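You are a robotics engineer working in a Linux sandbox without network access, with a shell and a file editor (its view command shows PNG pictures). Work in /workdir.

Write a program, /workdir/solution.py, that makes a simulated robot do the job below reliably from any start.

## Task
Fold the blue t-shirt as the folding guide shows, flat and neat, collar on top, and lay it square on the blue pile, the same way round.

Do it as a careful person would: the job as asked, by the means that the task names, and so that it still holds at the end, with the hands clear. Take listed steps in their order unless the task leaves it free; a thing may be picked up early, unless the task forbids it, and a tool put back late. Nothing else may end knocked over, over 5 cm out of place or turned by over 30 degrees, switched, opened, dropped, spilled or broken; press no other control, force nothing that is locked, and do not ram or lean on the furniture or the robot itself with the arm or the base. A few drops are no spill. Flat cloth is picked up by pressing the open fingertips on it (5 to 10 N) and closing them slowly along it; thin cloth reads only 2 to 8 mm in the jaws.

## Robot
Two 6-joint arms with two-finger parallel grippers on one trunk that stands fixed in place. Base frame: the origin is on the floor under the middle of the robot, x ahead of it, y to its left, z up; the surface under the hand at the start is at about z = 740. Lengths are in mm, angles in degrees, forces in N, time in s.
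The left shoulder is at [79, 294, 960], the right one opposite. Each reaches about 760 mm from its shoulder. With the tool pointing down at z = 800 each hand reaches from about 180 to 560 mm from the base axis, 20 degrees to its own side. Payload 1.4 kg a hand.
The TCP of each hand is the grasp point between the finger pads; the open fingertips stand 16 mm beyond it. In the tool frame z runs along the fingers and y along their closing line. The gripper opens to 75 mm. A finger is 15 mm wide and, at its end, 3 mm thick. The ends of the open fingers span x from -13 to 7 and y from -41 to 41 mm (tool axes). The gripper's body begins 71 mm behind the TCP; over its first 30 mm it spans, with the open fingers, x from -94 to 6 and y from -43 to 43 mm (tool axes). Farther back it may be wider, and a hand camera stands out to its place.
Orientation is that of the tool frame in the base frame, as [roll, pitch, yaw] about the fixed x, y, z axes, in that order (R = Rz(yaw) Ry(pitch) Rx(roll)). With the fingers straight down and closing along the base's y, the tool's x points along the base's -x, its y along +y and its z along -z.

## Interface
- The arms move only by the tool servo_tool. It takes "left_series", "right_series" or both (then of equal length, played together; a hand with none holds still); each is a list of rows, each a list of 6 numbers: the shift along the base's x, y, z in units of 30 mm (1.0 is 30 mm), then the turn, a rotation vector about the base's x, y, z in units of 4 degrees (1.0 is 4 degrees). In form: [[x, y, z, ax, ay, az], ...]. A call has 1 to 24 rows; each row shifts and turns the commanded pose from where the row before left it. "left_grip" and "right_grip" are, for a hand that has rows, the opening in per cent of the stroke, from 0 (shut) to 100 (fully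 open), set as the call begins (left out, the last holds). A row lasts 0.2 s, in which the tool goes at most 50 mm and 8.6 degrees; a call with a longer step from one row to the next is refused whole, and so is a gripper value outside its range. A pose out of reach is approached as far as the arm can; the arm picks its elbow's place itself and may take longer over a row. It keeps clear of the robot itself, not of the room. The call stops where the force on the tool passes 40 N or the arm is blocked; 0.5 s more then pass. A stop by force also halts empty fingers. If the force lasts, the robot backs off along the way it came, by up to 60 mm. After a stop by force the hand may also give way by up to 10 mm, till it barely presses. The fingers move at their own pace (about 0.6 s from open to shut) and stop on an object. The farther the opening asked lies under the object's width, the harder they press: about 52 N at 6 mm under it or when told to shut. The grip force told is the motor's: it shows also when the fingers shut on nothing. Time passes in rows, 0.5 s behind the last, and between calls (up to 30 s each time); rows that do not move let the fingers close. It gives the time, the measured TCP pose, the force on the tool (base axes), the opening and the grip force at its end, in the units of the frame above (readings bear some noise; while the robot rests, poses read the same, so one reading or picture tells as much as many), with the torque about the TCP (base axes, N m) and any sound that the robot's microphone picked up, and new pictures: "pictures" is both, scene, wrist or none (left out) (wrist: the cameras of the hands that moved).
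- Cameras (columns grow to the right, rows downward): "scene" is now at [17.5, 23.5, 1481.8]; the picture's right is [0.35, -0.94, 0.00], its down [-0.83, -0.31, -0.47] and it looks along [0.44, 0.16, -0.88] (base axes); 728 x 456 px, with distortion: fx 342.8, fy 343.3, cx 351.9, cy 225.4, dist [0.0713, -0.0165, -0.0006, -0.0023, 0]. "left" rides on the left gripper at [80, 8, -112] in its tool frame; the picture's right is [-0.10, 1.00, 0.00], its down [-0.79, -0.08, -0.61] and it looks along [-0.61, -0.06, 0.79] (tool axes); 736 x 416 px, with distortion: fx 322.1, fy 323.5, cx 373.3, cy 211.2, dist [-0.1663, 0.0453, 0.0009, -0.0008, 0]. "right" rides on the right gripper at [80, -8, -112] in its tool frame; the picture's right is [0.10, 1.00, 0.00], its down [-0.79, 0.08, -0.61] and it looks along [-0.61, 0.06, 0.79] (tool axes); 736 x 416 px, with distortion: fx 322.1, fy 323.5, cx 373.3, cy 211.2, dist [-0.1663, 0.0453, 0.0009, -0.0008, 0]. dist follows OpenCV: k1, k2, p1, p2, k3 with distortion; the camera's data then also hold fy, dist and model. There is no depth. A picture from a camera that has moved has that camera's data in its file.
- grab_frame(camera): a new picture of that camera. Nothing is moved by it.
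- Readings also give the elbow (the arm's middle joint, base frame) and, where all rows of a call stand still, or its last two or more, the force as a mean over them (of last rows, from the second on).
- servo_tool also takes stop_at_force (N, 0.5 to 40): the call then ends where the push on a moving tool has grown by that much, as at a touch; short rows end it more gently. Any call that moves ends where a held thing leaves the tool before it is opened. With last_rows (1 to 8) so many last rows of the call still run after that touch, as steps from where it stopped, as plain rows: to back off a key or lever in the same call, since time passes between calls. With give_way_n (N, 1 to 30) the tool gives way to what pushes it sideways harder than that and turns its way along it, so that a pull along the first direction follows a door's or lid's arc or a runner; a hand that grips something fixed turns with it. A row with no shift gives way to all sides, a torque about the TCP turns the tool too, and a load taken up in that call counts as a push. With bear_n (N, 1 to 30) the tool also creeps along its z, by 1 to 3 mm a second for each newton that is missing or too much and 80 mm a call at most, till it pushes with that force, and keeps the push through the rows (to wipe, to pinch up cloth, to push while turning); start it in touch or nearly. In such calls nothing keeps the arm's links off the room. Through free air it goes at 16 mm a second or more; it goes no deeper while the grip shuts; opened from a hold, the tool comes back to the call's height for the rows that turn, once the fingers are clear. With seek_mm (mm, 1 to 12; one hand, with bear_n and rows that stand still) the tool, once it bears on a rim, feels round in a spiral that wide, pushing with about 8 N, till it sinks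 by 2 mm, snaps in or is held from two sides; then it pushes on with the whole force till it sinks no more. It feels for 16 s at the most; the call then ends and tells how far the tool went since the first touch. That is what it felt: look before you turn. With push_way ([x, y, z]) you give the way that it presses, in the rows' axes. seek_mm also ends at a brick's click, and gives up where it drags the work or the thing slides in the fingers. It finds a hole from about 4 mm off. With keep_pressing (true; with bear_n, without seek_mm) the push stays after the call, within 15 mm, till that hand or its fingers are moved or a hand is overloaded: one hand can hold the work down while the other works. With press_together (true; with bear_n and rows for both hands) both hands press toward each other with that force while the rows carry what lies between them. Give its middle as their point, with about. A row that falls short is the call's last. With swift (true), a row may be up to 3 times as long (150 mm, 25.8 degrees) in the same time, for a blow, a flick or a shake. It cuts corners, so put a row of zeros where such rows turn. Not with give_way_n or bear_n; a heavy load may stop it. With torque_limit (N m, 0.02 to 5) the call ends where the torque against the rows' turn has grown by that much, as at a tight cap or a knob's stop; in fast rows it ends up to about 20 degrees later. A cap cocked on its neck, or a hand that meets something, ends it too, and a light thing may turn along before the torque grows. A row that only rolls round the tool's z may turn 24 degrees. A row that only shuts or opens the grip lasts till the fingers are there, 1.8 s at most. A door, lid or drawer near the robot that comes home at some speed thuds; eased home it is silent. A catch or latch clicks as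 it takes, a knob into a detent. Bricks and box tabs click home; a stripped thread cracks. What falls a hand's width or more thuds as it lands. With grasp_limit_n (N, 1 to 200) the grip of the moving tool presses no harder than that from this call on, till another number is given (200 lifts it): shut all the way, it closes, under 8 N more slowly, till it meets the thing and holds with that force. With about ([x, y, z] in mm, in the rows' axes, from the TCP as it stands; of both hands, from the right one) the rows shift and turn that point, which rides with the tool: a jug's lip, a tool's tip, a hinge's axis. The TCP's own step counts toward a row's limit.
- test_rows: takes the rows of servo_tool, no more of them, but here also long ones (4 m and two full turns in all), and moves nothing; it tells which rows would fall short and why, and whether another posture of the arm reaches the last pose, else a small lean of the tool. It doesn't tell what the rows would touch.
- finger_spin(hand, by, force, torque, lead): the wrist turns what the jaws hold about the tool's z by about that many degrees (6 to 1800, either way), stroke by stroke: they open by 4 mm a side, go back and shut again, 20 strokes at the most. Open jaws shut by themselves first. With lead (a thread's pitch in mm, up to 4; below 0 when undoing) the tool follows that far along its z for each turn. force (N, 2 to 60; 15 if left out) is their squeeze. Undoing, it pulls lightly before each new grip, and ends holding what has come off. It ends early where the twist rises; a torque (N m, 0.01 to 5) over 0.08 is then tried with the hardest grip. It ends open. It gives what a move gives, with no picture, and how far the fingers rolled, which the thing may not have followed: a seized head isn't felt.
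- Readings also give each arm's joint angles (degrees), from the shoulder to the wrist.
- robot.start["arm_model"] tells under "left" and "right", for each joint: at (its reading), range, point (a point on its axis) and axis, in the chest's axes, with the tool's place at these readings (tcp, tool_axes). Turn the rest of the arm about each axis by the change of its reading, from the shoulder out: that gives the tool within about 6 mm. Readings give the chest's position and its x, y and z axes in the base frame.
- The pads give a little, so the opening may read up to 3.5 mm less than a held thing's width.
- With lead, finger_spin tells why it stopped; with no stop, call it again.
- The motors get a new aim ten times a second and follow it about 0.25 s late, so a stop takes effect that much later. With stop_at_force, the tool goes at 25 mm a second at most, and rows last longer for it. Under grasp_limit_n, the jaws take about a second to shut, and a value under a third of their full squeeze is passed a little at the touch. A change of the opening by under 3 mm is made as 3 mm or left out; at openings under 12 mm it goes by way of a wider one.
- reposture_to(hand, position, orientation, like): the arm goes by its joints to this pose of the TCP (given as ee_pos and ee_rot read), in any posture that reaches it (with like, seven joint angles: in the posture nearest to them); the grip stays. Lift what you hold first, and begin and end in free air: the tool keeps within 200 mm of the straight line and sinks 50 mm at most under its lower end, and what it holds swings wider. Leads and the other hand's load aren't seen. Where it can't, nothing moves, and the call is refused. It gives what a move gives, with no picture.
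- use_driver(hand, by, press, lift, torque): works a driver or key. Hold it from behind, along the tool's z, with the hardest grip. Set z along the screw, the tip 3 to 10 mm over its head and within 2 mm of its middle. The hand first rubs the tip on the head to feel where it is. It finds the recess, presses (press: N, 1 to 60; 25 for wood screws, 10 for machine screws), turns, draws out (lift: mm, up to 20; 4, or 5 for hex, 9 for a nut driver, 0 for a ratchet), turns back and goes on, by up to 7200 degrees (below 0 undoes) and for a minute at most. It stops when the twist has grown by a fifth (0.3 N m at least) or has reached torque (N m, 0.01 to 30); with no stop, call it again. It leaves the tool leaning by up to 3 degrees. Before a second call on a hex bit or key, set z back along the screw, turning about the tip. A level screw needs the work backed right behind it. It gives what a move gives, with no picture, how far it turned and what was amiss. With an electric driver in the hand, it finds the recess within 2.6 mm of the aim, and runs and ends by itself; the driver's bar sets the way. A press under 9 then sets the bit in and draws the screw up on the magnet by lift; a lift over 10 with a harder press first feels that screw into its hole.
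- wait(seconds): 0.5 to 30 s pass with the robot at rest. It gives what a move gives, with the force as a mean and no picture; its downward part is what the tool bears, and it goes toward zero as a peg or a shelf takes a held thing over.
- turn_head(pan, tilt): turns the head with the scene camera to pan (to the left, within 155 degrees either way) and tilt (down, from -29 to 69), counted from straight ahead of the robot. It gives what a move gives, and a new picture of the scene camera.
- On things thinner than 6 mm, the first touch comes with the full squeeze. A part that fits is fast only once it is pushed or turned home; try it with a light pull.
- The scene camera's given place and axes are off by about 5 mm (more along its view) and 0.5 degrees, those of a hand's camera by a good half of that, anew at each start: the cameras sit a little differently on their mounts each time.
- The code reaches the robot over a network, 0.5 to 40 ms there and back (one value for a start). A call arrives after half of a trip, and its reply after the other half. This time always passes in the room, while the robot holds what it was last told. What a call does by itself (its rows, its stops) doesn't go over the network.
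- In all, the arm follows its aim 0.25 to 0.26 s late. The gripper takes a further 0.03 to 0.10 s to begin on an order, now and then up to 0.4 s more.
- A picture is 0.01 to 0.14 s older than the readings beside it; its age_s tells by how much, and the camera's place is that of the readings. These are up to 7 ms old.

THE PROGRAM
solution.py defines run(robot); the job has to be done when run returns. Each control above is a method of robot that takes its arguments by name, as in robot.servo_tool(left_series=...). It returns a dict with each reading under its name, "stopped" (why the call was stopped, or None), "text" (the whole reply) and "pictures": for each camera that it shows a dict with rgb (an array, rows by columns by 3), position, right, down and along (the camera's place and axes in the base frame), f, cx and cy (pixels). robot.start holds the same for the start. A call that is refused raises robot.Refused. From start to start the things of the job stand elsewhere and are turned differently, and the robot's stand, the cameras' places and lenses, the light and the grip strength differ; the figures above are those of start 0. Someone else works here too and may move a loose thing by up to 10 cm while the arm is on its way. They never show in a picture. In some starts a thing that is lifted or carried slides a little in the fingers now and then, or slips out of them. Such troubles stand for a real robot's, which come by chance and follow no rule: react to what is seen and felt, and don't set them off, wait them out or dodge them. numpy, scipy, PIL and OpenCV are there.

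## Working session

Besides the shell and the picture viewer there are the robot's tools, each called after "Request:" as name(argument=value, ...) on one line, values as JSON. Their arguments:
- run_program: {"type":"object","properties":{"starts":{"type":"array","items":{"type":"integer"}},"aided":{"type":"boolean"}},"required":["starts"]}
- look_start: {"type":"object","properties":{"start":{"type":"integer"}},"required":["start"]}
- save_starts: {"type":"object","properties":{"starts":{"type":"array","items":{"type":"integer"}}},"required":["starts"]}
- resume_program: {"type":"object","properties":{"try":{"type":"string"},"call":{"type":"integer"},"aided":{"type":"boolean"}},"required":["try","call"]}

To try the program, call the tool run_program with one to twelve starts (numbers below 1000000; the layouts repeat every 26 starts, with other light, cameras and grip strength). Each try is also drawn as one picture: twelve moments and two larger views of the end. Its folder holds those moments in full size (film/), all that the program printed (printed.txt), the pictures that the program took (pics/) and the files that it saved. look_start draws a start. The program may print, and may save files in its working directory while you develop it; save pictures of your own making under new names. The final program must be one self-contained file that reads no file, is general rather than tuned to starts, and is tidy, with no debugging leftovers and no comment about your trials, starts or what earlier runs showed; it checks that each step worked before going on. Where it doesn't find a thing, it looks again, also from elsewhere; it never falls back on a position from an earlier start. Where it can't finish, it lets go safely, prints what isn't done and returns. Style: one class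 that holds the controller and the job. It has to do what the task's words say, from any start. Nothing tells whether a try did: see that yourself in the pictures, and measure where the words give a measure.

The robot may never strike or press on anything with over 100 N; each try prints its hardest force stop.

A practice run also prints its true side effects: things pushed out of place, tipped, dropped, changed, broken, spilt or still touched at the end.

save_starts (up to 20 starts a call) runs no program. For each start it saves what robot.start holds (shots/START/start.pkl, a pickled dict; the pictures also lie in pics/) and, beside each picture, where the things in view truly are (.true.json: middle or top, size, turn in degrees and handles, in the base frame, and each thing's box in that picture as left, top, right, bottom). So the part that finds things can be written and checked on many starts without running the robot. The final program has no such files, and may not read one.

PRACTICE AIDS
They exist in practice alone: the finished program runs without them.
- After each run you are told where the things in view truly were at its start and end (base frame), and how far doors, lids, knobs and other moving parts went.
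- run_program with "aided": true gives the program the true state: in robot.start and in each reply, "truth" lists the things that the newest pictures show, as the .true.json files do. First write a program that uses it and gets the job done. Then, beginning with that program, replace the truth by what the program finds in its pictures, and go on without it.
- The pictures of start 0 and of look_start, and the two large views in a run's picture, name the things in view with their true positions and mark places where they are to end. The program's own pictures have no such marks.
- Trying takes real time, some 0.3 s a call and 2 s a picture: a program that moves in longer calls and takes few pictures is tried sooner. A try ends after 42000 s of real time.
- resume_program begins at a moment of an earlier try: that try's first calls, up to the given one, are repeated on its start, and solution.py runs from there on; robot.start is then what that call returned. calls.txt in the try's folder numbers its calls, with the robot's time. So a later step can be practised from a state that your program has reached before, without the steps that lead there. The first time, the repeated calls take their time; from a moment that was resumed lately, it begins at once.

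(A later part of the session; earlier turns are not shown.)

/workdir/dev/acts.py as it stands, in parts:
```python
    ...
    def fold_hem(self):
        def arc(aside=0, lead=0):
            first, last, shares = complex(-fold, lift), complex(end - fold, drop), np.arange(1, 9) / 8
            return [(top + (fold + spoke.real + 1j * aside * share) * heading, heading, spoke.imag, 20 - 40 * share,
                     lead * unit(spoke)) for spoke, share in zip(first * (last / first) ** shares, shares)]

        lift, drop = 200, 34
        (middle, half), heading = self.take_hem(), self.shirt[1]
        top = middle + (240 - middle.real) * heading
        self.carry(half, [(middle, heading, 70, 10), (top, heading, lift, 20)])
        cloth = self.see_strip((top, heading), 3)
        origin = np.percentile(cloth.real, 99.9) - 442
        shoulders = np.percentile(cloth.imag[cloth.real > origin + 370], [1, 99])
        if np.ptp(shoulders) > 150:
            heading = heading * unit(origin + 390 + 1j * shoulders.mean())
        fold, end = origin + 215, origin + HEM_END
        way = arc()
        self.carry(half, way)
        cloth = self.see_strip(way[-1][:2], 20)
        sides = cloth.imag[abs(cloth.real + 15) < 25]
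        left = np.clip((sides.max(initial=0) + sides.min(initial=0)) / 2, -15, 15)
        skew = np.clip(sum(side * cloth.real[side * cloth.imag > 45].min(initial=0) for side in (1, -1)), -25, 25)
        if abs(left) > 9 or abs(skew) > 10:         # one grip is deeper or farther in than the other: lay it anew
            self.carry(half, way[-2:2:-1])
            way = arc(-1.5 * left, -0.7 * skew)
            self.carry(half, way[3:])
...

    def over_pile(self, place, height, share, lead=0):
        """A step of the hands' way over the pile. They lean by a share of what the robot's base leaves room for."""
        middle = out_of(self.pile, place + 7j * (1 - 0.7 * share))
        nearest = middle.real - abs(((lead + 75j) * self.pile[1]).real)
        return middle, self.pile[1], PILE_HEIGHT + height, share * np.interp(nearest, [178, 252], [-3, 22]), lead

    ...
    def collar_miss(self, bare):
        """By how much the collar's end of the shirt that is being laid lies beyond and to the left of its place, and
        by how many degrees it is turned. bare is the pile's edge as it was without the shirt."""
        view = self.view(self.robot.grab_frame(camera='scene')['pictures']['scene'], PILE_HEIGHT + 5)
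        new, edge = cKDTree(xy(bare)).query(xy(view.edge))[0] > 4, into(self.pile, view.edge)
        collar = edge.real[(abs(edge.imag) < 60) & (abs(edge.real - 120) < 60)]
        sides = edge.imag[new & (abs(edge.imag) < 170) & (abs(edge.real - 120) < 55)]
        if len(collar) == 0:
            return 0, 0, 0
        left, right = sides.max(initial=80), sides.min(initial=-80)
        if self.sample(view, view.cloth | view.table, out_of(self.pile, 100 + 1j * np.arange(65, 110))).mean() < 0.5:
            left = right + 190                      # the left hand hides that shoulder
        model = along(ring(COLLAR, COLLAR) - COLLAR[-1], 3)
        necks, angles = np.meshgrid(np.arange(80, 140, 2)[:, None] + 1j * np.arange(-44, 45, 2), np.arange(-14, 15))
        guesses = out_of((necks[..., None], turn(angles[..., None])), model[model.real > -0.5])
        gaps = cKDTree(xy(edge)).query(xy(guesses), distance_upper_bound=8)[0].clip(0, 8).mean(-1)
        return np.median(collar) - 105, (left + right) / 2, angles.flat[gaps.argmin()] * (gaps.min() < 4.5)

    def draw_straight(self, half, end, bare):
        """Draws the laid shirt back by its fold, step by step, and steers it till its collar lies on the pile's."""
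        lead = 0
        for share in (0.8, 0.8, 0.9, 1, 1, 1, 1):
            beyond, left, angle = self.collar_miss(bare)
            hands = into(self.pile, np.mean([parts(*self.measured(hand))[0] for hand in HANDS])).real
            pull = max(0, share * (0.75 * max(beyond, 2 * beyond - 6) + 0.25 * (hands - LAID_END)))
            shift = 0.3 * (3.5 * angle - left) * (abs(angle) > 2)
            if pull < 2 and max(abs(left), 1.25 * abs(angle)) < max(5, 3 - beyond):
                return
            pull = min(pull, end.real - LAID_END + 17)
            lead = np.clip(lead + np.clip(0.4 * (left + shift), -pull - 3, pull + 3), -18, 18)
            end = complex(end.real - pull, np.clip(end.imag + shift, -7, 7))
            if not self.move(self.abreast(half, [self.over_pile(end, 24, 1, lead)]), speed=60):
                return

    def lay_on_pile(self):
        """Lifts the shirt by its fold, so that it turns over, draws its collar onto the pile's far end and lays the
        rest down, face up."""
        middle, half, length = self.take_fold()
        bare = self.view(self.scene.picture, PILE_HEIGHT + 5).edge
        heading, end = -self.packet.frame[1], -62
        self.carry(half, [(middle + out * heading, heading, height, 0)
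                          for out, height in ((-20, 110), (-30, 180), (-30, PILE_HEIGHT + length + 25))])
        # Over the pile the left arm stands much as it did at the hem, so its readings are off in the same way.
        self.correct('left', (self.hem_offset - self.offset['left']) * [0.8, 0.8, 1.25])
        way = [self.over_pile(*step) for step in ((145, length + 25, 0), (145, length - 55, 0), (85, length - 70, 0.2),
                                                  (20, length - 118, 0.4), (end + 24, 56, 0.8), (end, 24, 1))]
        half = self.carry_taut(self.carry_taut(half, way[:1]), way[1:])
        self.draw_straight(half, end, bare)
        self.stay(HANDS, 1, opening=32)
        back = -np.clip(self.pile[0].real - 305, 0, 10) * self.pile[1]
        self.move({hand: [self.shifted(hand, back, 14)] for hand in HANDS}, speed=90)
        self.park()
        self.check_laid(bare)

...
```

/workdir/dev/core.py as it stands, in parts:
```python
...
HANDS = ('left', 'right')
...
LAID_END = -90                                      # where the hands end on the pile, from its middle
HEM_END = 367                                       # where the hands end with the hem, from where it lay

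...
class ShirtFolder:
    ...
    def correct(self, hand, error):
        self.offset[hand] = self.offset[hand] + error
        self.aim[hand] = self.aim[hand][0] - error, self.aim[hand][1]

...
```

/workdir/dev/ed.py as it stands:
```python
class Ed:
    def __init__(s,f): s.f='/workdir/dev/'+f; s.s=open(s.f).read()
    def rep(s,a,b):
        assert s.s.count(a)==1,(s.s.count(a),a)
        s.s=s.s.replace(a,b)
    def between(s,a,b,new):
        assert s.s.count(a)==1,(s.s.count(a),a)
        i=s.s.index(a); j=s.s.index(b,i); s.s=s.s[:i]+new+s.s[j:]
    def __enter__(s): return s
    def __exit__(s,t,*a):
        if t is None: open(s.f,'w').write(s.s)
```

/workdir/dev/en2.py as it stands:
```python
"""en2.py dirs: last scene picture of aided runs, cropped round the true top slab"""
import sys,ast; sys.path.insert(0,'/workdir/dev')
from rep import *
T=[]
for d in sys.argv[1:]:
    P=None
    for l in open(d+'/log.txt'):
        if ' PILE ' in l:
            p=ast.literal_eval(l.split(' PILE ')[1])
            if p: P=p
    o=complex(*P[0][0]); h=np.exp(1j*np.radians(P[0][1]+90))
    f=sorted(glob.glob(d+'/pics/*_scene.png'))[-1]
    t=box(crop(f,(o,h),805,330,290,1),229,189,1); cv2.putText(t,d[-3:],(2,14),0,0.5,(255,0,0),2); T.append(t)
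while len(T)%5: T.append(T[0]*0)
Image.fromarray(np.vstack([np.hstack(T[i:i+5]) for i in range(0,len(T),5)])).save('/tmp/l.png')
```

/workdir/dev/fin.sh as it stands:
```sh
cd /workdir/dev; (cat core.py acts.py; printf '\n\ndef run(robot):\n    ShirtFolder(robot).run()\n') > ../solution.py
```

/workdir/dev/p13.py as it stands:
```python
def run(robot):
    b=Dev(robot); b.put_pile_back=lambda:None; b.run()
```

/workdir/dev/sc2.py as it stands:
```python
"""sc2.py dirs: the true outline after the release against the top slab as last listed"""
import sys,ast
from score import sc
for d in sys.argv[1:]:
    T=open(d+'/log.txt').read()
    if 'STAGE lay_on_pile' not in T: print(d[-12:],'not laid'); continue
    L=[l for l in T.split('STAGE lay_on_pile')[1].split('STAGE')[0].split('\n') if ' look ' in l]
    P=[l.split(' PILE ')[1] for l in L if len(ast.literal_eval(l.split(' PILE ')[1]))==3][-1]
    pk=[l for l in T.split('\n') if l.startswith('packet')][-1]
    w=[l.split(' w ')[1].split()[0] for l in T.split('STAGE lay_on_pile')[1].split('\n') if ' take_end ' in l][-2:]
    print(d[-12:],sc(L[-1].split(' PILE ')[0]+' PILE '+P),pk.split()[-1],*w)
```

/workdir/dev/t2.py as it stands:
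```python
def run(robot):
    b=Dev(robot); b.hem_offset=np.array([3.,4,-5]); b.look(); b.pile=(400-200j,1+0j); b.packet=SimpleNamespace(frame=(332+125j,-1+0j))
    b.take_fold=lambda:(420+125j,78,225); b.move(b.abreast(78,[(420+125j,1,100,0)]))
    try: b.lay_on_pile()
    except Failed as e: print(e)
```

```bash
cd /workdir/dev; cat > /tmp/e.py <<'EOF'
from ed import Ed
with Ed('core.py') as e:
    e.rep("HEM_END = 367 ","HEM_END = 364 ")
with Ed('acts.py') as e:
    e.rep("""        lift, drop = 200, 34
""","""        lift, drop, at_sleeves = 200, 34, dict(self.offset)
""")
    e.rep("""        way = arc()
""","""        for hand in HANDS:                          # out at the collar the arms stand much as they did at the sleeves
            self.correct(hand, (at_sleeves[hand] - self.offset[hand]) * [0.5, 0.6, 1])
        way = arc()
""")
    e.rep("""        return np.median(collar) - 105, (left + right) / 2, angles.flat[gaps.argmin()] * (gaps.min() < 4.5)
""","""        middle = (left + right) / 2
        middle += 0.3 * (necks.flat[gaps.argmin()].imag - 3 - middle) * (gaps.min() < 2.5)
        return np.median(collar) - 105, middle, angles.flat[gaps.argmin()] * (gaps.min() < 4.5)
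""")
    e.rep("def draw_straight(self, half, end, bare):","def draw_straight(self, half, end, lead, bare):")
    e.rep("""        lead = 0
        for share in (0.8, 0.8, 0.9""","""        for share in (0.8, 0.8, 0.9""")
    e.rep("pull + 3), -18, 18)","pull + 3), -26, 26)")
    e.rep("""        self.correct('left', (self.hem_offset - self.offset['left']) * [0.8, 0.8, 1.25])
        way = [self.over_pile(*step) for step in ((145, length + 25, 0), (145, length - 55, 0), (85, length - 70, 0.2),
                                                  (20, length - 118, 0.4), (end + 24, 56, 0.8), (end, 24, 1))]
""","""        error = self.hem_offset - self.offset['left']
        self.correct('left', error * [0.8, 0.8, 1.25])
        lead = np.clip(-0.65 * error[2], -9, 9)     # fingertips that lie lower than they read also lie farther out
        steps = ((145, length + 25, 0), (145, length - 55, 0), (85, length - 70, 0.2), (20, length - 118, 0.4),
                 (end + 24, 56, 0.8), (end, 24, 1))
        way = [self.over_pile(*step, lead) for step in steps]
""")
    e.rep("self.draw_straight(half, end, bare)","self.draw_straight(half, end, lead, bare)")
    e.rep("def over_pile(self, place, height, share, lead=0):","def over_pile(self, place, height, share, lead):")
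EOF
PYTHONPATH=. python3 /tmp/e.py; sh fin.sh; awk 'length>120' ../solution.py; sh mk.sh t2.py && python3 fake.py 24 /workdir/runs/075_start758/pics/003_scene.png 2>&1 | tail -3; sh mk.sh p13.py; cp acts.py acts_v22.py; cp core.py core_v22.py; diff acts_v21.py acts.py | grep -c '^[<>]'
```

```text
the shirt did not come to lie square on the pile
time 27.599999999999994
26
```

Request:
run_program(starts=[1001,923,949,966,862,961,900,978,974,1002,953,993], aided=true)

```text
start 1001: the program ran to its end; ended at 189 s after 151 calls; force stops 0; side effects: family pile was pushed out of place; picture: runs/118_start1001/film.png
truly, at the start (base frame, mm): blue t-shirt middle [482.0, -13.0, 742.0], its own corners (two of the hem, then the upper outer ends) [[258.0, -190.0, 742.0], [242.0, 143.0, 742.0], [584.0, 245.0, 743.0], [608.0, -259.0, 743.0]], the middle of its top edge [684.0, -3.0, 742.0], 100% lying open; folded blue t-shirt middle [482.0, -486.0, 792.0], turned -83.0 degrees; folded blue t-shirt middle [489.0, -487.0, 771.0], turned -82.0 degrees; folded blue t-shirt middle [494.0, -481.0, 750.0], turned -85.0 degrees
truly, at the end (base frame, mm): blue t-shirt middle [393.0, -206.0, 815.0], its own corners (two of the hem, then the upper outer ends) [[458.0, -137.0, 807.0], [459.0, -221.0, 804.0], [422.0, -155.0, 818.0], [462.0, -237.0, 807.0]], the middle of its top edge [518.0, -180.0, 804.0], 30% lying open

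start 923: the program ran to its end; ended at 201 s after 154 calls; force stops 0; side effects: family pile was pushed out of place; picture: runs/118_start923/film.png
truly, at the start (base frame, mm): blue t-shirt middle [482.0, -13.0, 742.0], its own corners (two of the hem, then the upper outer ends) [[258.0, -190.0, 742.0], [242.0, 143.0, 742.0], [584.0, 245.0, 743.0], [608.0, -259.0, 743.0]], the middle of its top edge [684.0, -3.0, 742.0], 100% lying open; folded blue t-shirt middle [482.0, -486.0, 792.0], turned -83.0 degrees; folded blue t-shirt middle [489.0, -487.0, 771.0], turned -82.0 degrees; folded blue t-shirt middle [494.0, -481.0, 750.0], turned -85.0 degrees
truly, at the end (base frame, mm): blue t-shirt middle [431.0, -198.0, 819.0], its own corners (two of the hem, then the upper outer ends) [[511.0, -114.0, 808.0], [489.0, -204.0, 809.0], [484.0, -171.0, 825.0], [485.0, -260.0, 803.0]], the middle of its top edge [549.0, -170.0, 804.0], 28% lying open

start 949: the program ran to its end; ended at 194 s after 151 calls; force stops 0; side effects: family pile was pushed out of place; picture: runs/118_start949/film.png
truly, at the start (base frame, mm): blue t-shirt middle [482.0, -13.0, 742.0], its own corners (two of the hem, then the upper outer ends) [[258.0, -190.0, 742.0], [242.0, 143.0, 742.0], [584.0, 245.0, 743.0], [608.0, -259.0, 743.0]], the middle of its top edge [684.0, -3.0, 742.0], 100% lying open; folded blue t-shirt middle [482.0, -486.0, 792.0], turned -83.0 degrees
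truly, at the end (base frame, mm): blue t-shirt middle [421.0, -195.0, 815.0], its own corners (two of the hem, then the upper outer ends) [[500.0, -142.0, 810.0], [511.0, -222.0, 807.0], [448.0, -155.0, 820.0], [466.0, -258.0, 817.0]], the middle of its top edge [540.0, -168.0, 804.0], 29% lying open

start 966: the program ran to its end; ended at 225 s after 176 calls; force stops 0; side effects: family pile was pushed out of place; picture: runs/118_start966/film.png
truly, at the start (base frame, mm): blue t-shirt middle [510.0, 69.0, 742.0], its own corners (two of the hem, then the upper outer ends) [[289.0, -112.0, 742.0], [268.0, 220.0, 742.0], [608.0, 328.0, 743.0], [639.0, -176.0, 743.0]], the middle of its top edge [712.0, 81.0, 742.0], 100% lying open; folded blue t-shirt middle [449.0, -331.0, 792.0], turned -65.0 degrees; folded blue t-shirt middle [455.0, -340.0, 771.0], turned -64.0 degrees; folded blue t-shirt middle [458.0, -331.0, 750.0], turned -67.0 degrees
truly, at the end (base frame, mm): blue t-shirt middle [392.0, -207.0, 816.0], its own corners (two of the hem, then the upper outer ends) [[492.0, -133.0, 808.0], [482.0, -258.0, 808.0], [388.0, -177.0, 811.0], [428.0, -258.0, 814.0]], the middle of its top edge [511.0, -197.0, 804.0], 28% lying open

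start 862: the program ran to its end; ended at 206 s after 160 calls; force stops 0; side effects: family pile was pushed out of place; picture: runs/118_start862/film.png
truly, at the start (base frame, mm): blue t-shirt middle [510.0, 69.0, 742.0], its own corners (two of the hem, then the upper outer ends) [[289.0, -112.0, 742.0], [268.0, 220.0, 742.0], [608.0, 328.0, 743.0], [639.0, -176.0, 743.0]], the middle of its top edge [712.0, 81.0, 742.0], 100% lying open; folded blue t-shirt middle [449.0, -331.0, 792.0], turned -65.0 degrees; folded blue t-shirt middle [455.0, -340.0, 771.0], turned -64.0 degrees; folded blue t-shirt middle [458.0, -331.0, 750.0], turned -67.0 degrees
truly, at the end (base frame, mm): blue t-shirt middle [389.0, -198.0, 817.0], its own corners (two of the hem, then the upper outer ends) [[479.0, -150.0, 805.0], [469.0, -239.0, 807.0], [413.0, -160.0, 821.0], [439.0, -230.0, 816.0]], the middle of its top edge [506.0, -180.0, 804.0], 29% lying open

start 961: the program ran to its end; ended at 195 s after 151 calls; force stops 0; side effects: family pile was pushed out of place; picture: runs/118_start961/film.png
truly, at the start (base frame, mm): blue t-shirt middle [440.0, 33.0, 742.0], its own corners (two of the hem, then the upper outer ends) [[222.0, -151.0, 742.0], [196.0, 181.0, 742.0], [535.0, 294.0, 743.0], [574.0, -210.0, 743.0]], the middle of its top edge [642.0, 49.0, 742.0], 100% lying open; folded blue t-shirt middle [317.0, -274.0, 792.0], turned -85.0 degrees; folded blue t-shirt middle [324.0, -278.0, 771.0], turned -84.0 degrees; folded blue t-shirt middle [328.0, -273.0, 750.0], turned -87.0 degrees
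truly, at the end (base frame, mm): blue t-shirt middle [290.0, -189.0, 818.0], its own corners (two of the hem, then the upper outer ends) [[369.0, -148.0, 808.0], [356.0, -190.0, 806.0], [326.0, -141.0, 820.0], [357.0, -226.0, 811.0]], the middle of its top edge [417.0, -191.0, 804.0], 29% lying open

start 900: the program ran to its end; ended at 208 s after 161 calls; force stops 0; side effects: family pile was pushed out of place; picture: runs/118_start900/film.png
truly, at the start (base frame, mm): blue t-shirt middle [464.0, 58.0, 742.0], its own corners (two of the hem, then the upper outer ends) [[225.0, -100.0, 742.0], [238.0, 233.0, 742.0], [588.0, 305.0, 743.0], [568.0, -199.0, 743.0]], the middle of its top edge [666.0, 50.0, 742.0], 100% lying open; folded blue t-shirt middle [330.0, -466.0, 792.0], turned -81.0 degrees; folded blue t-shirt middle [336.0, -467.0, 771.0], turned -80.0 degrees; folded blue t-shirt middle [341.0, -461.0, 750.0], turned -83.0 degrees
truly, at the end (base frame, mm): blue t-shirt middle [287.0, -190.0, 817.0], its own corners (two of the hem, then the upper outer ends) [[376.0, -167.0, 807.0], [354.0, -246.0, 806.0], [368.0, -163.0, 815.0], [331.0, -240.0, 825.0]], the middle of its top edge [408.0, -194.0, 804.0], 28% lying open; folded blue t-shirt middle [306.0, -186.0, 792.0], turned -94.0 degrees; folded blue t-shirt middle [310.0, -193.0, 771.0], turned -93.0 degrees

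start 978: the program ran to its end; ended at 193 s after 147 calls; force stops 0; side effects: family pile was pushed out of place; picture: runs/118_start978/film.png
truly, at the start (base frame, mm): blue t-shirt middle [464.0, 58.0, 742.0], its own corners (two of the hem, then the upper outer ends) [[225.0, -100.0, 742.0], [238.0, 233.0, 742.0], [588.0, 305.0, 743.0], [568.0, -199.0, 743.0]], the middle of its top edge [666.0, 50.0, 742.0], 100% lying open; folded blue t-shirt middle [330.0, -466.0, 792.0], turned -81.0 degrees; folded blue t-shirt middle [336.0, -467.0, 771.0], turned -80.0 degrees; folded blue t-shirt middle [341.0, -461.0, 750.0], turned -83.0 degrees
truly, at the end (base frame, mm): blue t-shirt middle [288.0, -190.0, 817.0], its own corners (two of the hem, then the upper outer ends) [[379.0, -165.0, 811.0], [368.0, -232.0, 816.0], [366.0, -164.0, 824.0], [314.0, -238.0, 825.0]], the middle of its top edge [401.0, -192.0, 804.0], 27% lying open; folded blue t-shirt middle [299.0, -191.0, 792.0], turned -92.0 degrees; folded blue t-shirt middle [304.0, -196.0, 771.0], turned -91.0 degrees

start 974: the program ran to its end; ended at 225 s after 164 calls; force stops 0; side effects: family pile was pushed out of place; picture: runs/118_start974/film.png
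truly, at the start (base frame, mm): blue t-shirt middle [435.0, 61.0, 742.0], its own corners (two of the hem, then the upper outer ends) [[248.0, -154.0, 742.0], [171.0, 170.0, 742.0], [487.0, 332.0, 744.0], [605.0, -157.0, 743.0]], the middle of its top edge [632.0, 108.0, 742.0], 100% lying open; folded blue t-shirt middle [418.0, -345.0, 792.0], turned -93.0 degrees; folded blue t-shirt middle [421.0, -354.0, 771.0], turned -92.0 degrees; folded blue t-shirt middle [427.0, -350.0, 750.0], turned -95.0 degrees
truly, at the end (base frame, mm): blue t-shirt middle [378.0, -201.0, 816.0], its own corners (two of the hem, then the upper outer ends) [[462.0, -165.0, 807.0], [471.0, -226.0, 814.0], [429.0, -150.0, 822.0], [440.0, -227.0, 823.0]], the middle of its top edge [491.0, -180.0, 804.0], 28% lying open

start 1002: the program ran to its end; ended at 236 s after 172 calls; force stops 0; side effects: family pile was pushed out of place; picture: runs/118_start1002/film.png
truly, at the start (base frame, mm): blue t-shirt middle [412.0, 140.0, 742.0], its own corners (two of the hem, then the upper outer ends) [[175.0, -19.0, 742.0], [186.0, 314.0, 742.0], [535.0, 388.0, 743.0], [519.0, -116.0, 743.0]], the middle of its top edge [615.0, 133.0, 742.0], 100% lying open; folded blue t-shirt middle [417.0, -363.0, 792.0], turned -76.0 degrees; folding guide middle [754.0, 229.0, 873.0], turned -78.0 degrees; folded blue t-shirt middle [424.0, -363.0, 771.0], turned -75.0 degrees; folded blue t-shirt middle [428.0, -356.0, 750.0], turned -78.0 degrees
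truly, at the end (base frame, mm): blue t-shirt middle [352.0, -189.0, 816.0], its own corners (two of the hem, then the upper outer ends) [[419.0, -140.0, 806.0], [413.0, -220.0, 806.0], [394.0, -135.0, 818.0], [396.0, -243.0, 816.0]], the middle of its top edge [483.0, -196.0, 804.0], 29% lying open

start 953: the program ran to its end; ended at 242 s after 179 calls; force stops 0; side effects: family pile was pushed out of place; picture: runs/118_start953/film.png
truly, at the start (base frame, mm): blue t-shirt middle [426.0, 153.0, 742.0], its own corners (two of the hem, then the upper outer ends) [[191.0, -8.0, 742.0], [199.0, 325.0, 742.0], [547.0, 403.0, 743.0], [535.0, -102.0, 743.0]], the middle of its top edge [629.0, 148.0, 742.0], 100% lying open; folded blue t-shirt middle [330.0, -279.0, 792.0], turned -84.0 degrees; folded blue t-shirt middle [336.0, -280.0, 771.0], turned -83.0 degrees; folded blue t-shirt middle [342.0, -276.0, 750.0], turned -86.0 degrees
truly, at the end (base frame, mm): blue t-shirt middle [303.0, -195.0, 816.0], its own corners (two of the hem, then the upper outer ends) [[400.0, -141.0, 813.0], [369.0, -270.0, 810.0], [341.0, -151.0, 817.0], [340.0, -220.0, 808.0]], the middle of its top edge [428.0, -207.0, 804.0], 29% lying open

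start 993: the program ran to its end; ended at 233 s after 176 calls; force stops 0; side effects: family pile was pushed out of place; picture: runs/118_start993/film.png
truly, at the start (base frame, mm): blue t-shirt middle [442.0, -58.0, 742.0], its own corners (two of the hem, then the upper outer ends) [[219.0, -236.0, 742.0], [202.0, 96.0, 742.0], [543.0, 199.0, 743.0], [567.0, -301.0, 756.0]], the middle of its top edge [644.0, -48.0, 742.0], 100% lying open; folded blue t-shirt middle [490.0, -410.0, 792.0], turned -68.0 degrees; folded blue t-shirt middle [496.0, -417.0, 771.0], turned -67.0 degrees; folded blue t-shirt middle [499.0, -407.0, 750.0], turned -70.0 degrees
truly, at the end (base frame, mm): blue t-shirt middle [399.0, -212.0, 817.0], its own corners (two of the hem, then the upper outer ends) [[452.0, -177.0, 808.0], [467.0, -212.0, 807.0], [456.0, -159.0, 815.0], [451.0, -248.0, 822.0]], the middle of its top edge [522.0, -180.0, 804.0], 29% lying open
```

```bash
cd /workdir/dev; sh fin.sh; for d in ../runs/118_*; do python3 sc2.py $d; echo "     " $(grep "^HEM" $d/log.txt) $(grep MISS $d/log.txt | sed 's/.*MISS//' | tr -s ' ' | tr -d '.') $(cat $d/printed.txt) $(sed -n '/STAGE fold_hem/,$p' $d/log.txt | grep "   !" | cut -c1-150); done; python3 en2.py ../runs/118_*
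```

```text
18_start1001 230x181 y  -6 rot   4 far -15 near  28 L   2 R   5 neck  -5 worst 28 top 840 (236+181j) 5.1 6.2
      HEM left 8.7 skew -2.3 [ 9 -16 -5] [ 12 -14 -4] [ 14 -13 -2] [ -4 -12 2] [ -7 -12 2] [ -7 -12 3] [-9 -2 3] [-10 -2 3]
18_start1002 226x171 y   2 rot   1 far  -1 near   5 L  -4 R  -8 neck  -5 worst 13 top 845 (234+170j) 5.9 6.4
      HEM left -0.6 skew 9.7 [10 9 3] [6 6 1] [-1 3 0] [-1 3 0] ! right hand out of reach, approached as far as the arm can: row 1 (row 1: the arm would meet the robot's body; short by 4.0 mm and 0.0 degrees)
118_start862 218x189 y  -1 rot   2 far   1 near -11 L   6 R   1 neck   1 worst 11 top 839 (220+184j) 4.5 5.4
      HEM left -1.4 skew -5.3 [ 9 -9 -2] [ 5 -2 1] [7 0 2] [ 6 -1 1] [ 4 -1 2] [ 3 -1 2] [ 4 -2 2]
118_start900 225x176 y  -6 rot  -1 far  -3 near   1 L  -4 R  14 neck   8 worst 14 top 837 (223+176j) 6.6 5.2
      HEM left 0.3 skew 5.1 [ 6 -1 -1] [ 8 -2 -2] [ 7 -4 -3] [-2 -3 -1] [-2 -3 -2]
118_start923 210x179 y  -4 rot   1 far  -1 near -14 L  -6 R   2 neck  10 worst 14 top 843 (224+184j) 3.9 5.1
      HEM left 0.5 skew -6.2 [ 9 -13 0] [ 10 -13 1] [ 1 -0 3] [ 3 -3 4]
118_start949 228x175 y  -1 rot   2 far   0 near   2 L  -1 R  -3 neck  10 worst 10 top 834 (223+170j) 6.0 5.8
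      HEM left -5.2 skew -0.5 [ 2 -1 2] [ 1 -2 1] [ 4 -4 3] [ 5 -6 2] [ 5 -3 2] [-1 3 2] [-1 4 2]
118_start953 217x184 y  -4 rot   0 far  -5 near   0 L  -4 R   5 neck  -5 worst  7 top 845 (226+187j) 3.6 5.6
      HEM left -0.1 skew -1.9 [ 11 -14 -7] [ 10 -19 -4] [ 11 -17 -2] [ 3 -11 -1] [ 0 -8 0] [ 1 -7 0] [ 0 -8 0] [-0 -7 0]
118_start961 223x174 y   5 rot   2 far  -1 near   0 L   7 R -11 neck -15 worst 15 top 842 (232+179j) 4.4 4.0
      HEM left -0.5 skew 1.8 [ 8 -13 -1] [ 7 -11 -1] [11 -3 -1] [14 3 1] [3 5 3] [3 5 3]
118_start966 216x176 y  -8 rot   4 far   2 near  -4 L  -3 R   5 neck  -1 worst  8 top 846 (218+180j) 5.0 6.3
      HEM left -5.4 skew 1.3 [ 12 -14 -5] [ 7 -9 -4] [ 5 -5 -1] [ 3 -3 1] [ 2 -3 2] [ 2 -5 1]
118_start974 219x184 y  -4 rot   2 far  -6 near  -2 L   9 R   9 neck  -4 worst  9 top 835 (223+177j) 6.5 5.7
      HEM left 0.8 skew -8.8 [ 9 -7 -2] [ 10 -10 -3] [-0 -7 1] [-3 -5 2] [-3 -5 2]
118_start978 215x174 y  -1 rot  -1 far  -3 near  -6 L  -1 R   6 neck   6 worst 10 top 842 (221+169j) 6.1 3.6
      HEM left -4.8 skew 5.4 [3 1 1] [2 3 1] [-0 2 1] [-4 -0 0] [-3 -1 -1]
118_start993 230x177 y  -3 rot   0 far -11 near  17 L   0 R   8 neck   8 worst 17 top 839 (233+183j) 5.5 5.5
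      HEM left 0.7 skew -9.3 [ 12 -10 0] [14 -8 0] [ -1 -10 1] [ -1 -14 2] [-6 -9 2] [-6 -9 3]
```

View /tmp/l.png

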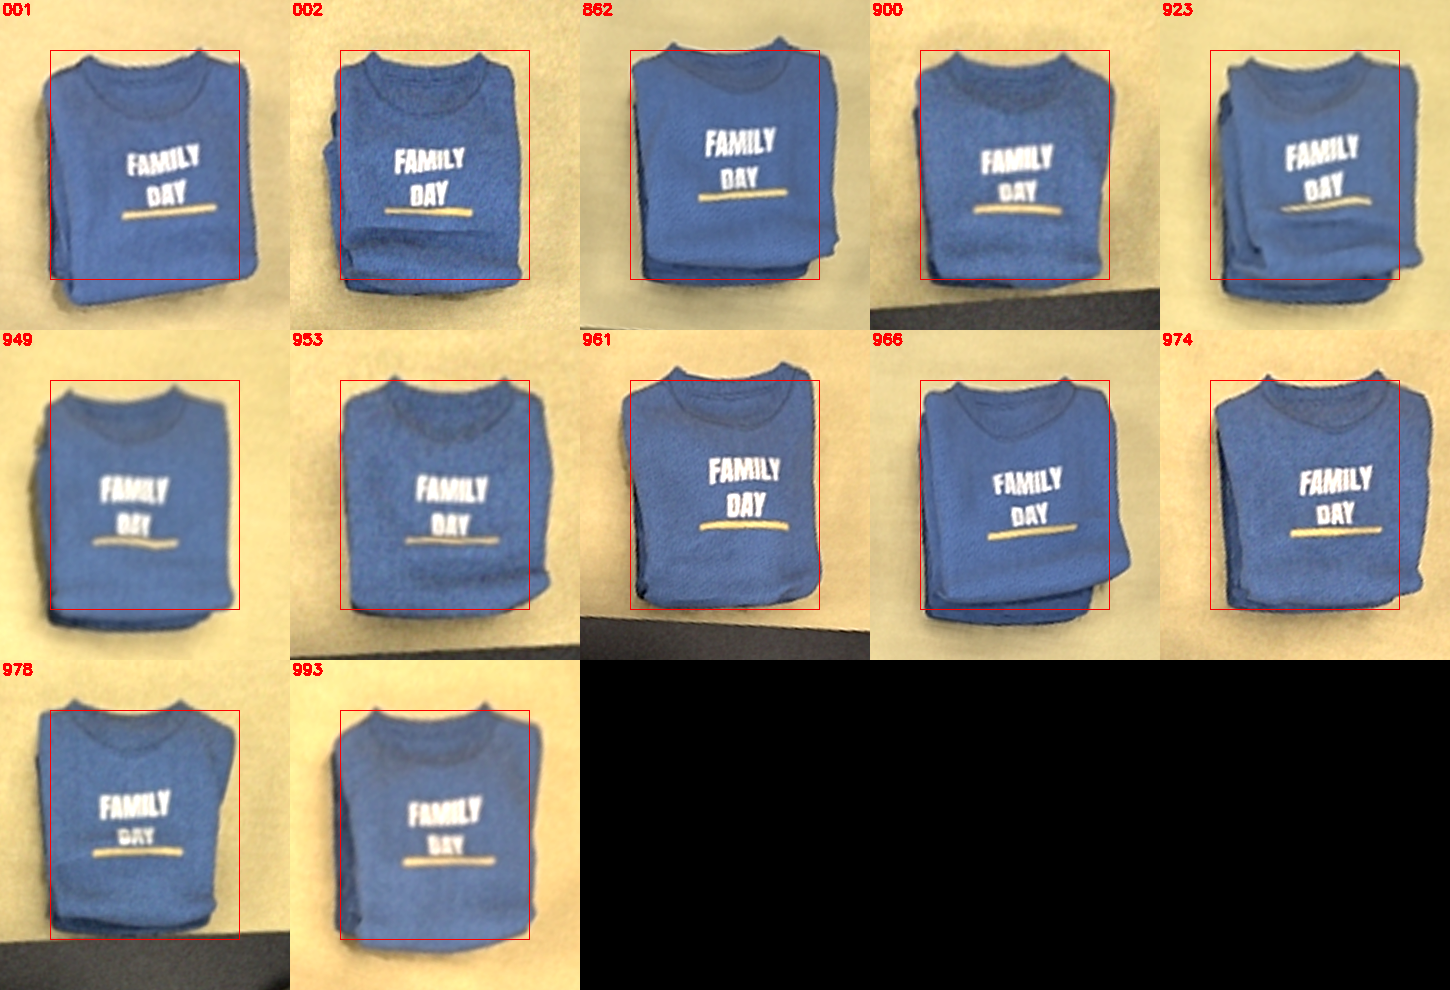

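```bash
cd /workdir/dev; ls; wc -l ../solution.py core.py acts.py; grep -n "def draw_straight" -A75 acts.py
```

```text
a30.py
acts.py
acts_old.py
acts_v10.py
acts_v11.py
acts_v12.py
acts_v13.py
acts_v14.py
acts_v15.py
acts_v16.py
acts_v17.py
acts_v18.py
acts_v19.py
acts_v2.py
acts_v20.py
acts_v21.py
acts_v22.py
acts_v3.py
acts_v4.py
acts_v5.py
acts_v6.py
acts_v7.py
acts_v8.py
acts_v9.py
all.sh
bot2.py
ck.py
cm.py
cm2.py
core.py
core_v10.py
core_v11.py
core_v12.py
core_v13.py
core_v14.py
core_v15.py
core_v16.py
core_v17.py
core_v18.py
core_v19.py
core_v20.py
core_v21.py
core_v22.py
core_v3.py
core_v4.py
core_v5.py
core_v6.py
core_v7.py
core_v8.py
core_v9.py
crop.py
ct.py
devtail.py
dry.py
dry2.py
e1.py
e10.py
e11.py
e12.py
e13.py
e14.py
e15.py
e16.py
e17.py
e18.py
e19.py
e2.py
e20.py
e21.py
e22.py
e23.py
e24.py
e25.py
e26.py
e27.py
e28.py
e29.py
e3.py
e30.py
e4.py
e5.py
e6.py
e7.py
e8.py
e9.py
ed.py
en2.py
ends.py
fake.py
fe.py
fin.py
fin.sh
fp.py
fp2.py
fp3.py
fs.py
fs2.py
ft.py
g2.py
gd.py
gw.py
hc.py
hem.py
hg.py
hg2.py
hm.py
hm2.py
hm3.py
jm.py
jm2.py
kin.py
lay.py
lay.sh
lib.py
ly.py
mk.sh
mont.py
neck.py
nk.py
nk2.py
off.py
off2.py
oz.py
oz2.py
oz3.py
oz4.py
oz5.py
p1.py
p10.py
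p11.py
p12.py
p13.py
p2.py
p3.py
p4.py
p5.py
p6.py
p7.py
p8.py
p9.py
pf.py
pinches.py
pk.py
pks.py
pl3.py
pr.py
pr2.py
pu.py
rep.py
rl.py
sc2.py
score.py
see.py
seq.py
sh.py
sheet.py
side.py
sl.py
slv.py
sq2.py
sq3.py
stack.py
strips.py
sw.py
t1.py
t2.py
t3.py
t4.py
tm.py
tops.py
topv.py
tu.py
tv.py
tz.py
ua.py
ul.py
vis.py
wd.py
wp.py
zoom.py
  1012 ../solution.py
   398 core.py
   610 acts.py
  2020 total
521:    def draw_straight(self, half, end, lead, bare):
522-        """Draws the laid shirt back by its fold, step by step, and steers it till its collar lies on the pile's."""
523-        for share in (0.8, 0.8, 0.9, 1, 1, 1, 1):
524-            beyond, left, angle = self.collar_miss(bare)
525-            hands = into(self.pile, np.mean([parts(*self.measured(hand))[0] for hand in HANDS])).real
526-            pull = max(0, share * (0.75 * max(beyond, 2 * beyond - 6) + 0.25 * (hands - LAID_END)))
527-            shift = 0.3 * (3.5 * angle - left) * (abs(angle) > 2)
528-            if pull < 2 and max(abs(left), 1.25 * abs(angle)) < max(5, 3 - beyond):
529-                return
530-            pull = min(pull, end.real - LAID_END + 17)
531-            lead = np.clip(lead + np.clip(0.4 * (left + shift), -pull - 3, pull + 3), -26, 26)
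532-            end = complex(end.real - pull, np.clip(end.imag + shift, -7, 7))
533-            if not self.move(self.abreast(half, [self.over_pile(end, 24, 1, lead)]), speed=60):
534-                return
535-
536-    def lay_on_pile(self):
537-        """Lifts the shirt by its fold, so that it turns over, draws its collar onto the pile's far end and lays the
538-        rest down, face up."""
539-        middle, half, length = self.take_fold()
540-        bare = self.view(self.scene.picture, PILE_HEIGHT + 5).edge
541-        heading, end = -self.packet.frame[1], -62
542-        self.carry(half, [(middle + out * heading, heading, height, 0)
543-                          for out, height in ((-20, 110), (-30, 180), (-30, PILE_HEIGHT + length + 25))])
544-        # Over the pile the left arm stands much as it did at the hem, so its readings are off in the same way.
545-        error = self.hem_offset - self.offset['left']
546-        self.correct('left', error * [0.8, 0.8, 1.25])
547-        lead = np.clip(-0.65 * error[2], -9, 9)     # fingertips that lie lower than they read also lie farther out
548-        steps = ((145, length + 25, 0), (145, length - 55, 0), (85, length - 70, 0.2), (20, length - 118, 0.4),
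549-                 (end + 24, 56, 0.8), (end, 24, 1))
550-        way = [self.over_pile(*step, lead) for step in steps]
551-        half = self.carry_taut(self.carry_taut(half, way[:1]), way[1:])
552-        self.draw_straight(half, end, lead, bare)
553-        self.stay(HANDS, 1, opening=32)
554-        back = -np.clip(self.pile[0].real - 305, 0, 10) * self.pile[1]
555-        self.move({hand: [self.shifted(hand, back, 14)] for hand in HANDS}, speed=90)
556-        self.park()
557-        self.check_laid(bare)
558-
559-    def check_laid(self, bare):
560-        beyond, left, angle = self.collar_miss(bare)
561-        under, self.pile_height = self.pile, PILE_HEIGHT + 22
562-        seen = self.look()
563-        self.pile, self.uppermost = under, (into(under, self.pile[0]), self.pile[1] / under[1])
564-        if not seen or abs(self.uppermost[0] - PRINT_LEAD) > 35 or max(abs(beyond), abs(left), 1.5 * abs(angle)) > 17:
565-            raise Failed('the shirt did not come to lie square on the pile')
566-        edge = into(self.pile, self.view(self.scene.picture, PILE_HEIGHT + 5).edge)
567-        if np.sum((abs(edge.real - 40) < 80) & (abs(edge.imag) > 125) & (abs(edge.imag) < 200)) > 15:
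568-            raise Failed('a side of the shirt has come unfolded')
569-
570-    def put_pile_back(self):
571-        if self.home:
572-            home, self.home = self.home, None
573-            goal = complex(max(home[0].real, PILE_X), home[0].imag), home[1]
574-            self.shift_pile(goal, 115, lambda pile, slack: close_to(pile, home, slack))
575-
576-    def work(self):
577-        self.park()
578-        self.state = self.robot.turn_head(pan=-8, tilt=62)
579-        self.see_shirt()
580-        self.free_collar()
581-        self.draw_near()
582-        self.make_room([375 + 115j, 375 - 115j], 50, 0)
583-        self.fold_side(1)
584-        self.fold_side(-1)
585-        self.fold_hem()
586-        self.turn_round()
587-        self.home = self.pile
588-        x, y = np.clip(self.pile[0].real - 50, 320, 430), min(-200, self.packet.frame[0].imag - 318)
589-        self.shift_pile((complex(x, y), turn(np.interp(x, [320, 400, 430], [-5, 0, 8]))), 160, self.in_reach)
590-        self.lay_on_pile()
591-        self.put_pile_back()
592-
593-    def give_up(self):
594-        """Sets down what the hands hold, takes them away and puts the pile back."""
595-        for hand in HANDS:
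596-            self.aim[hand] = self.measured(hand)
```

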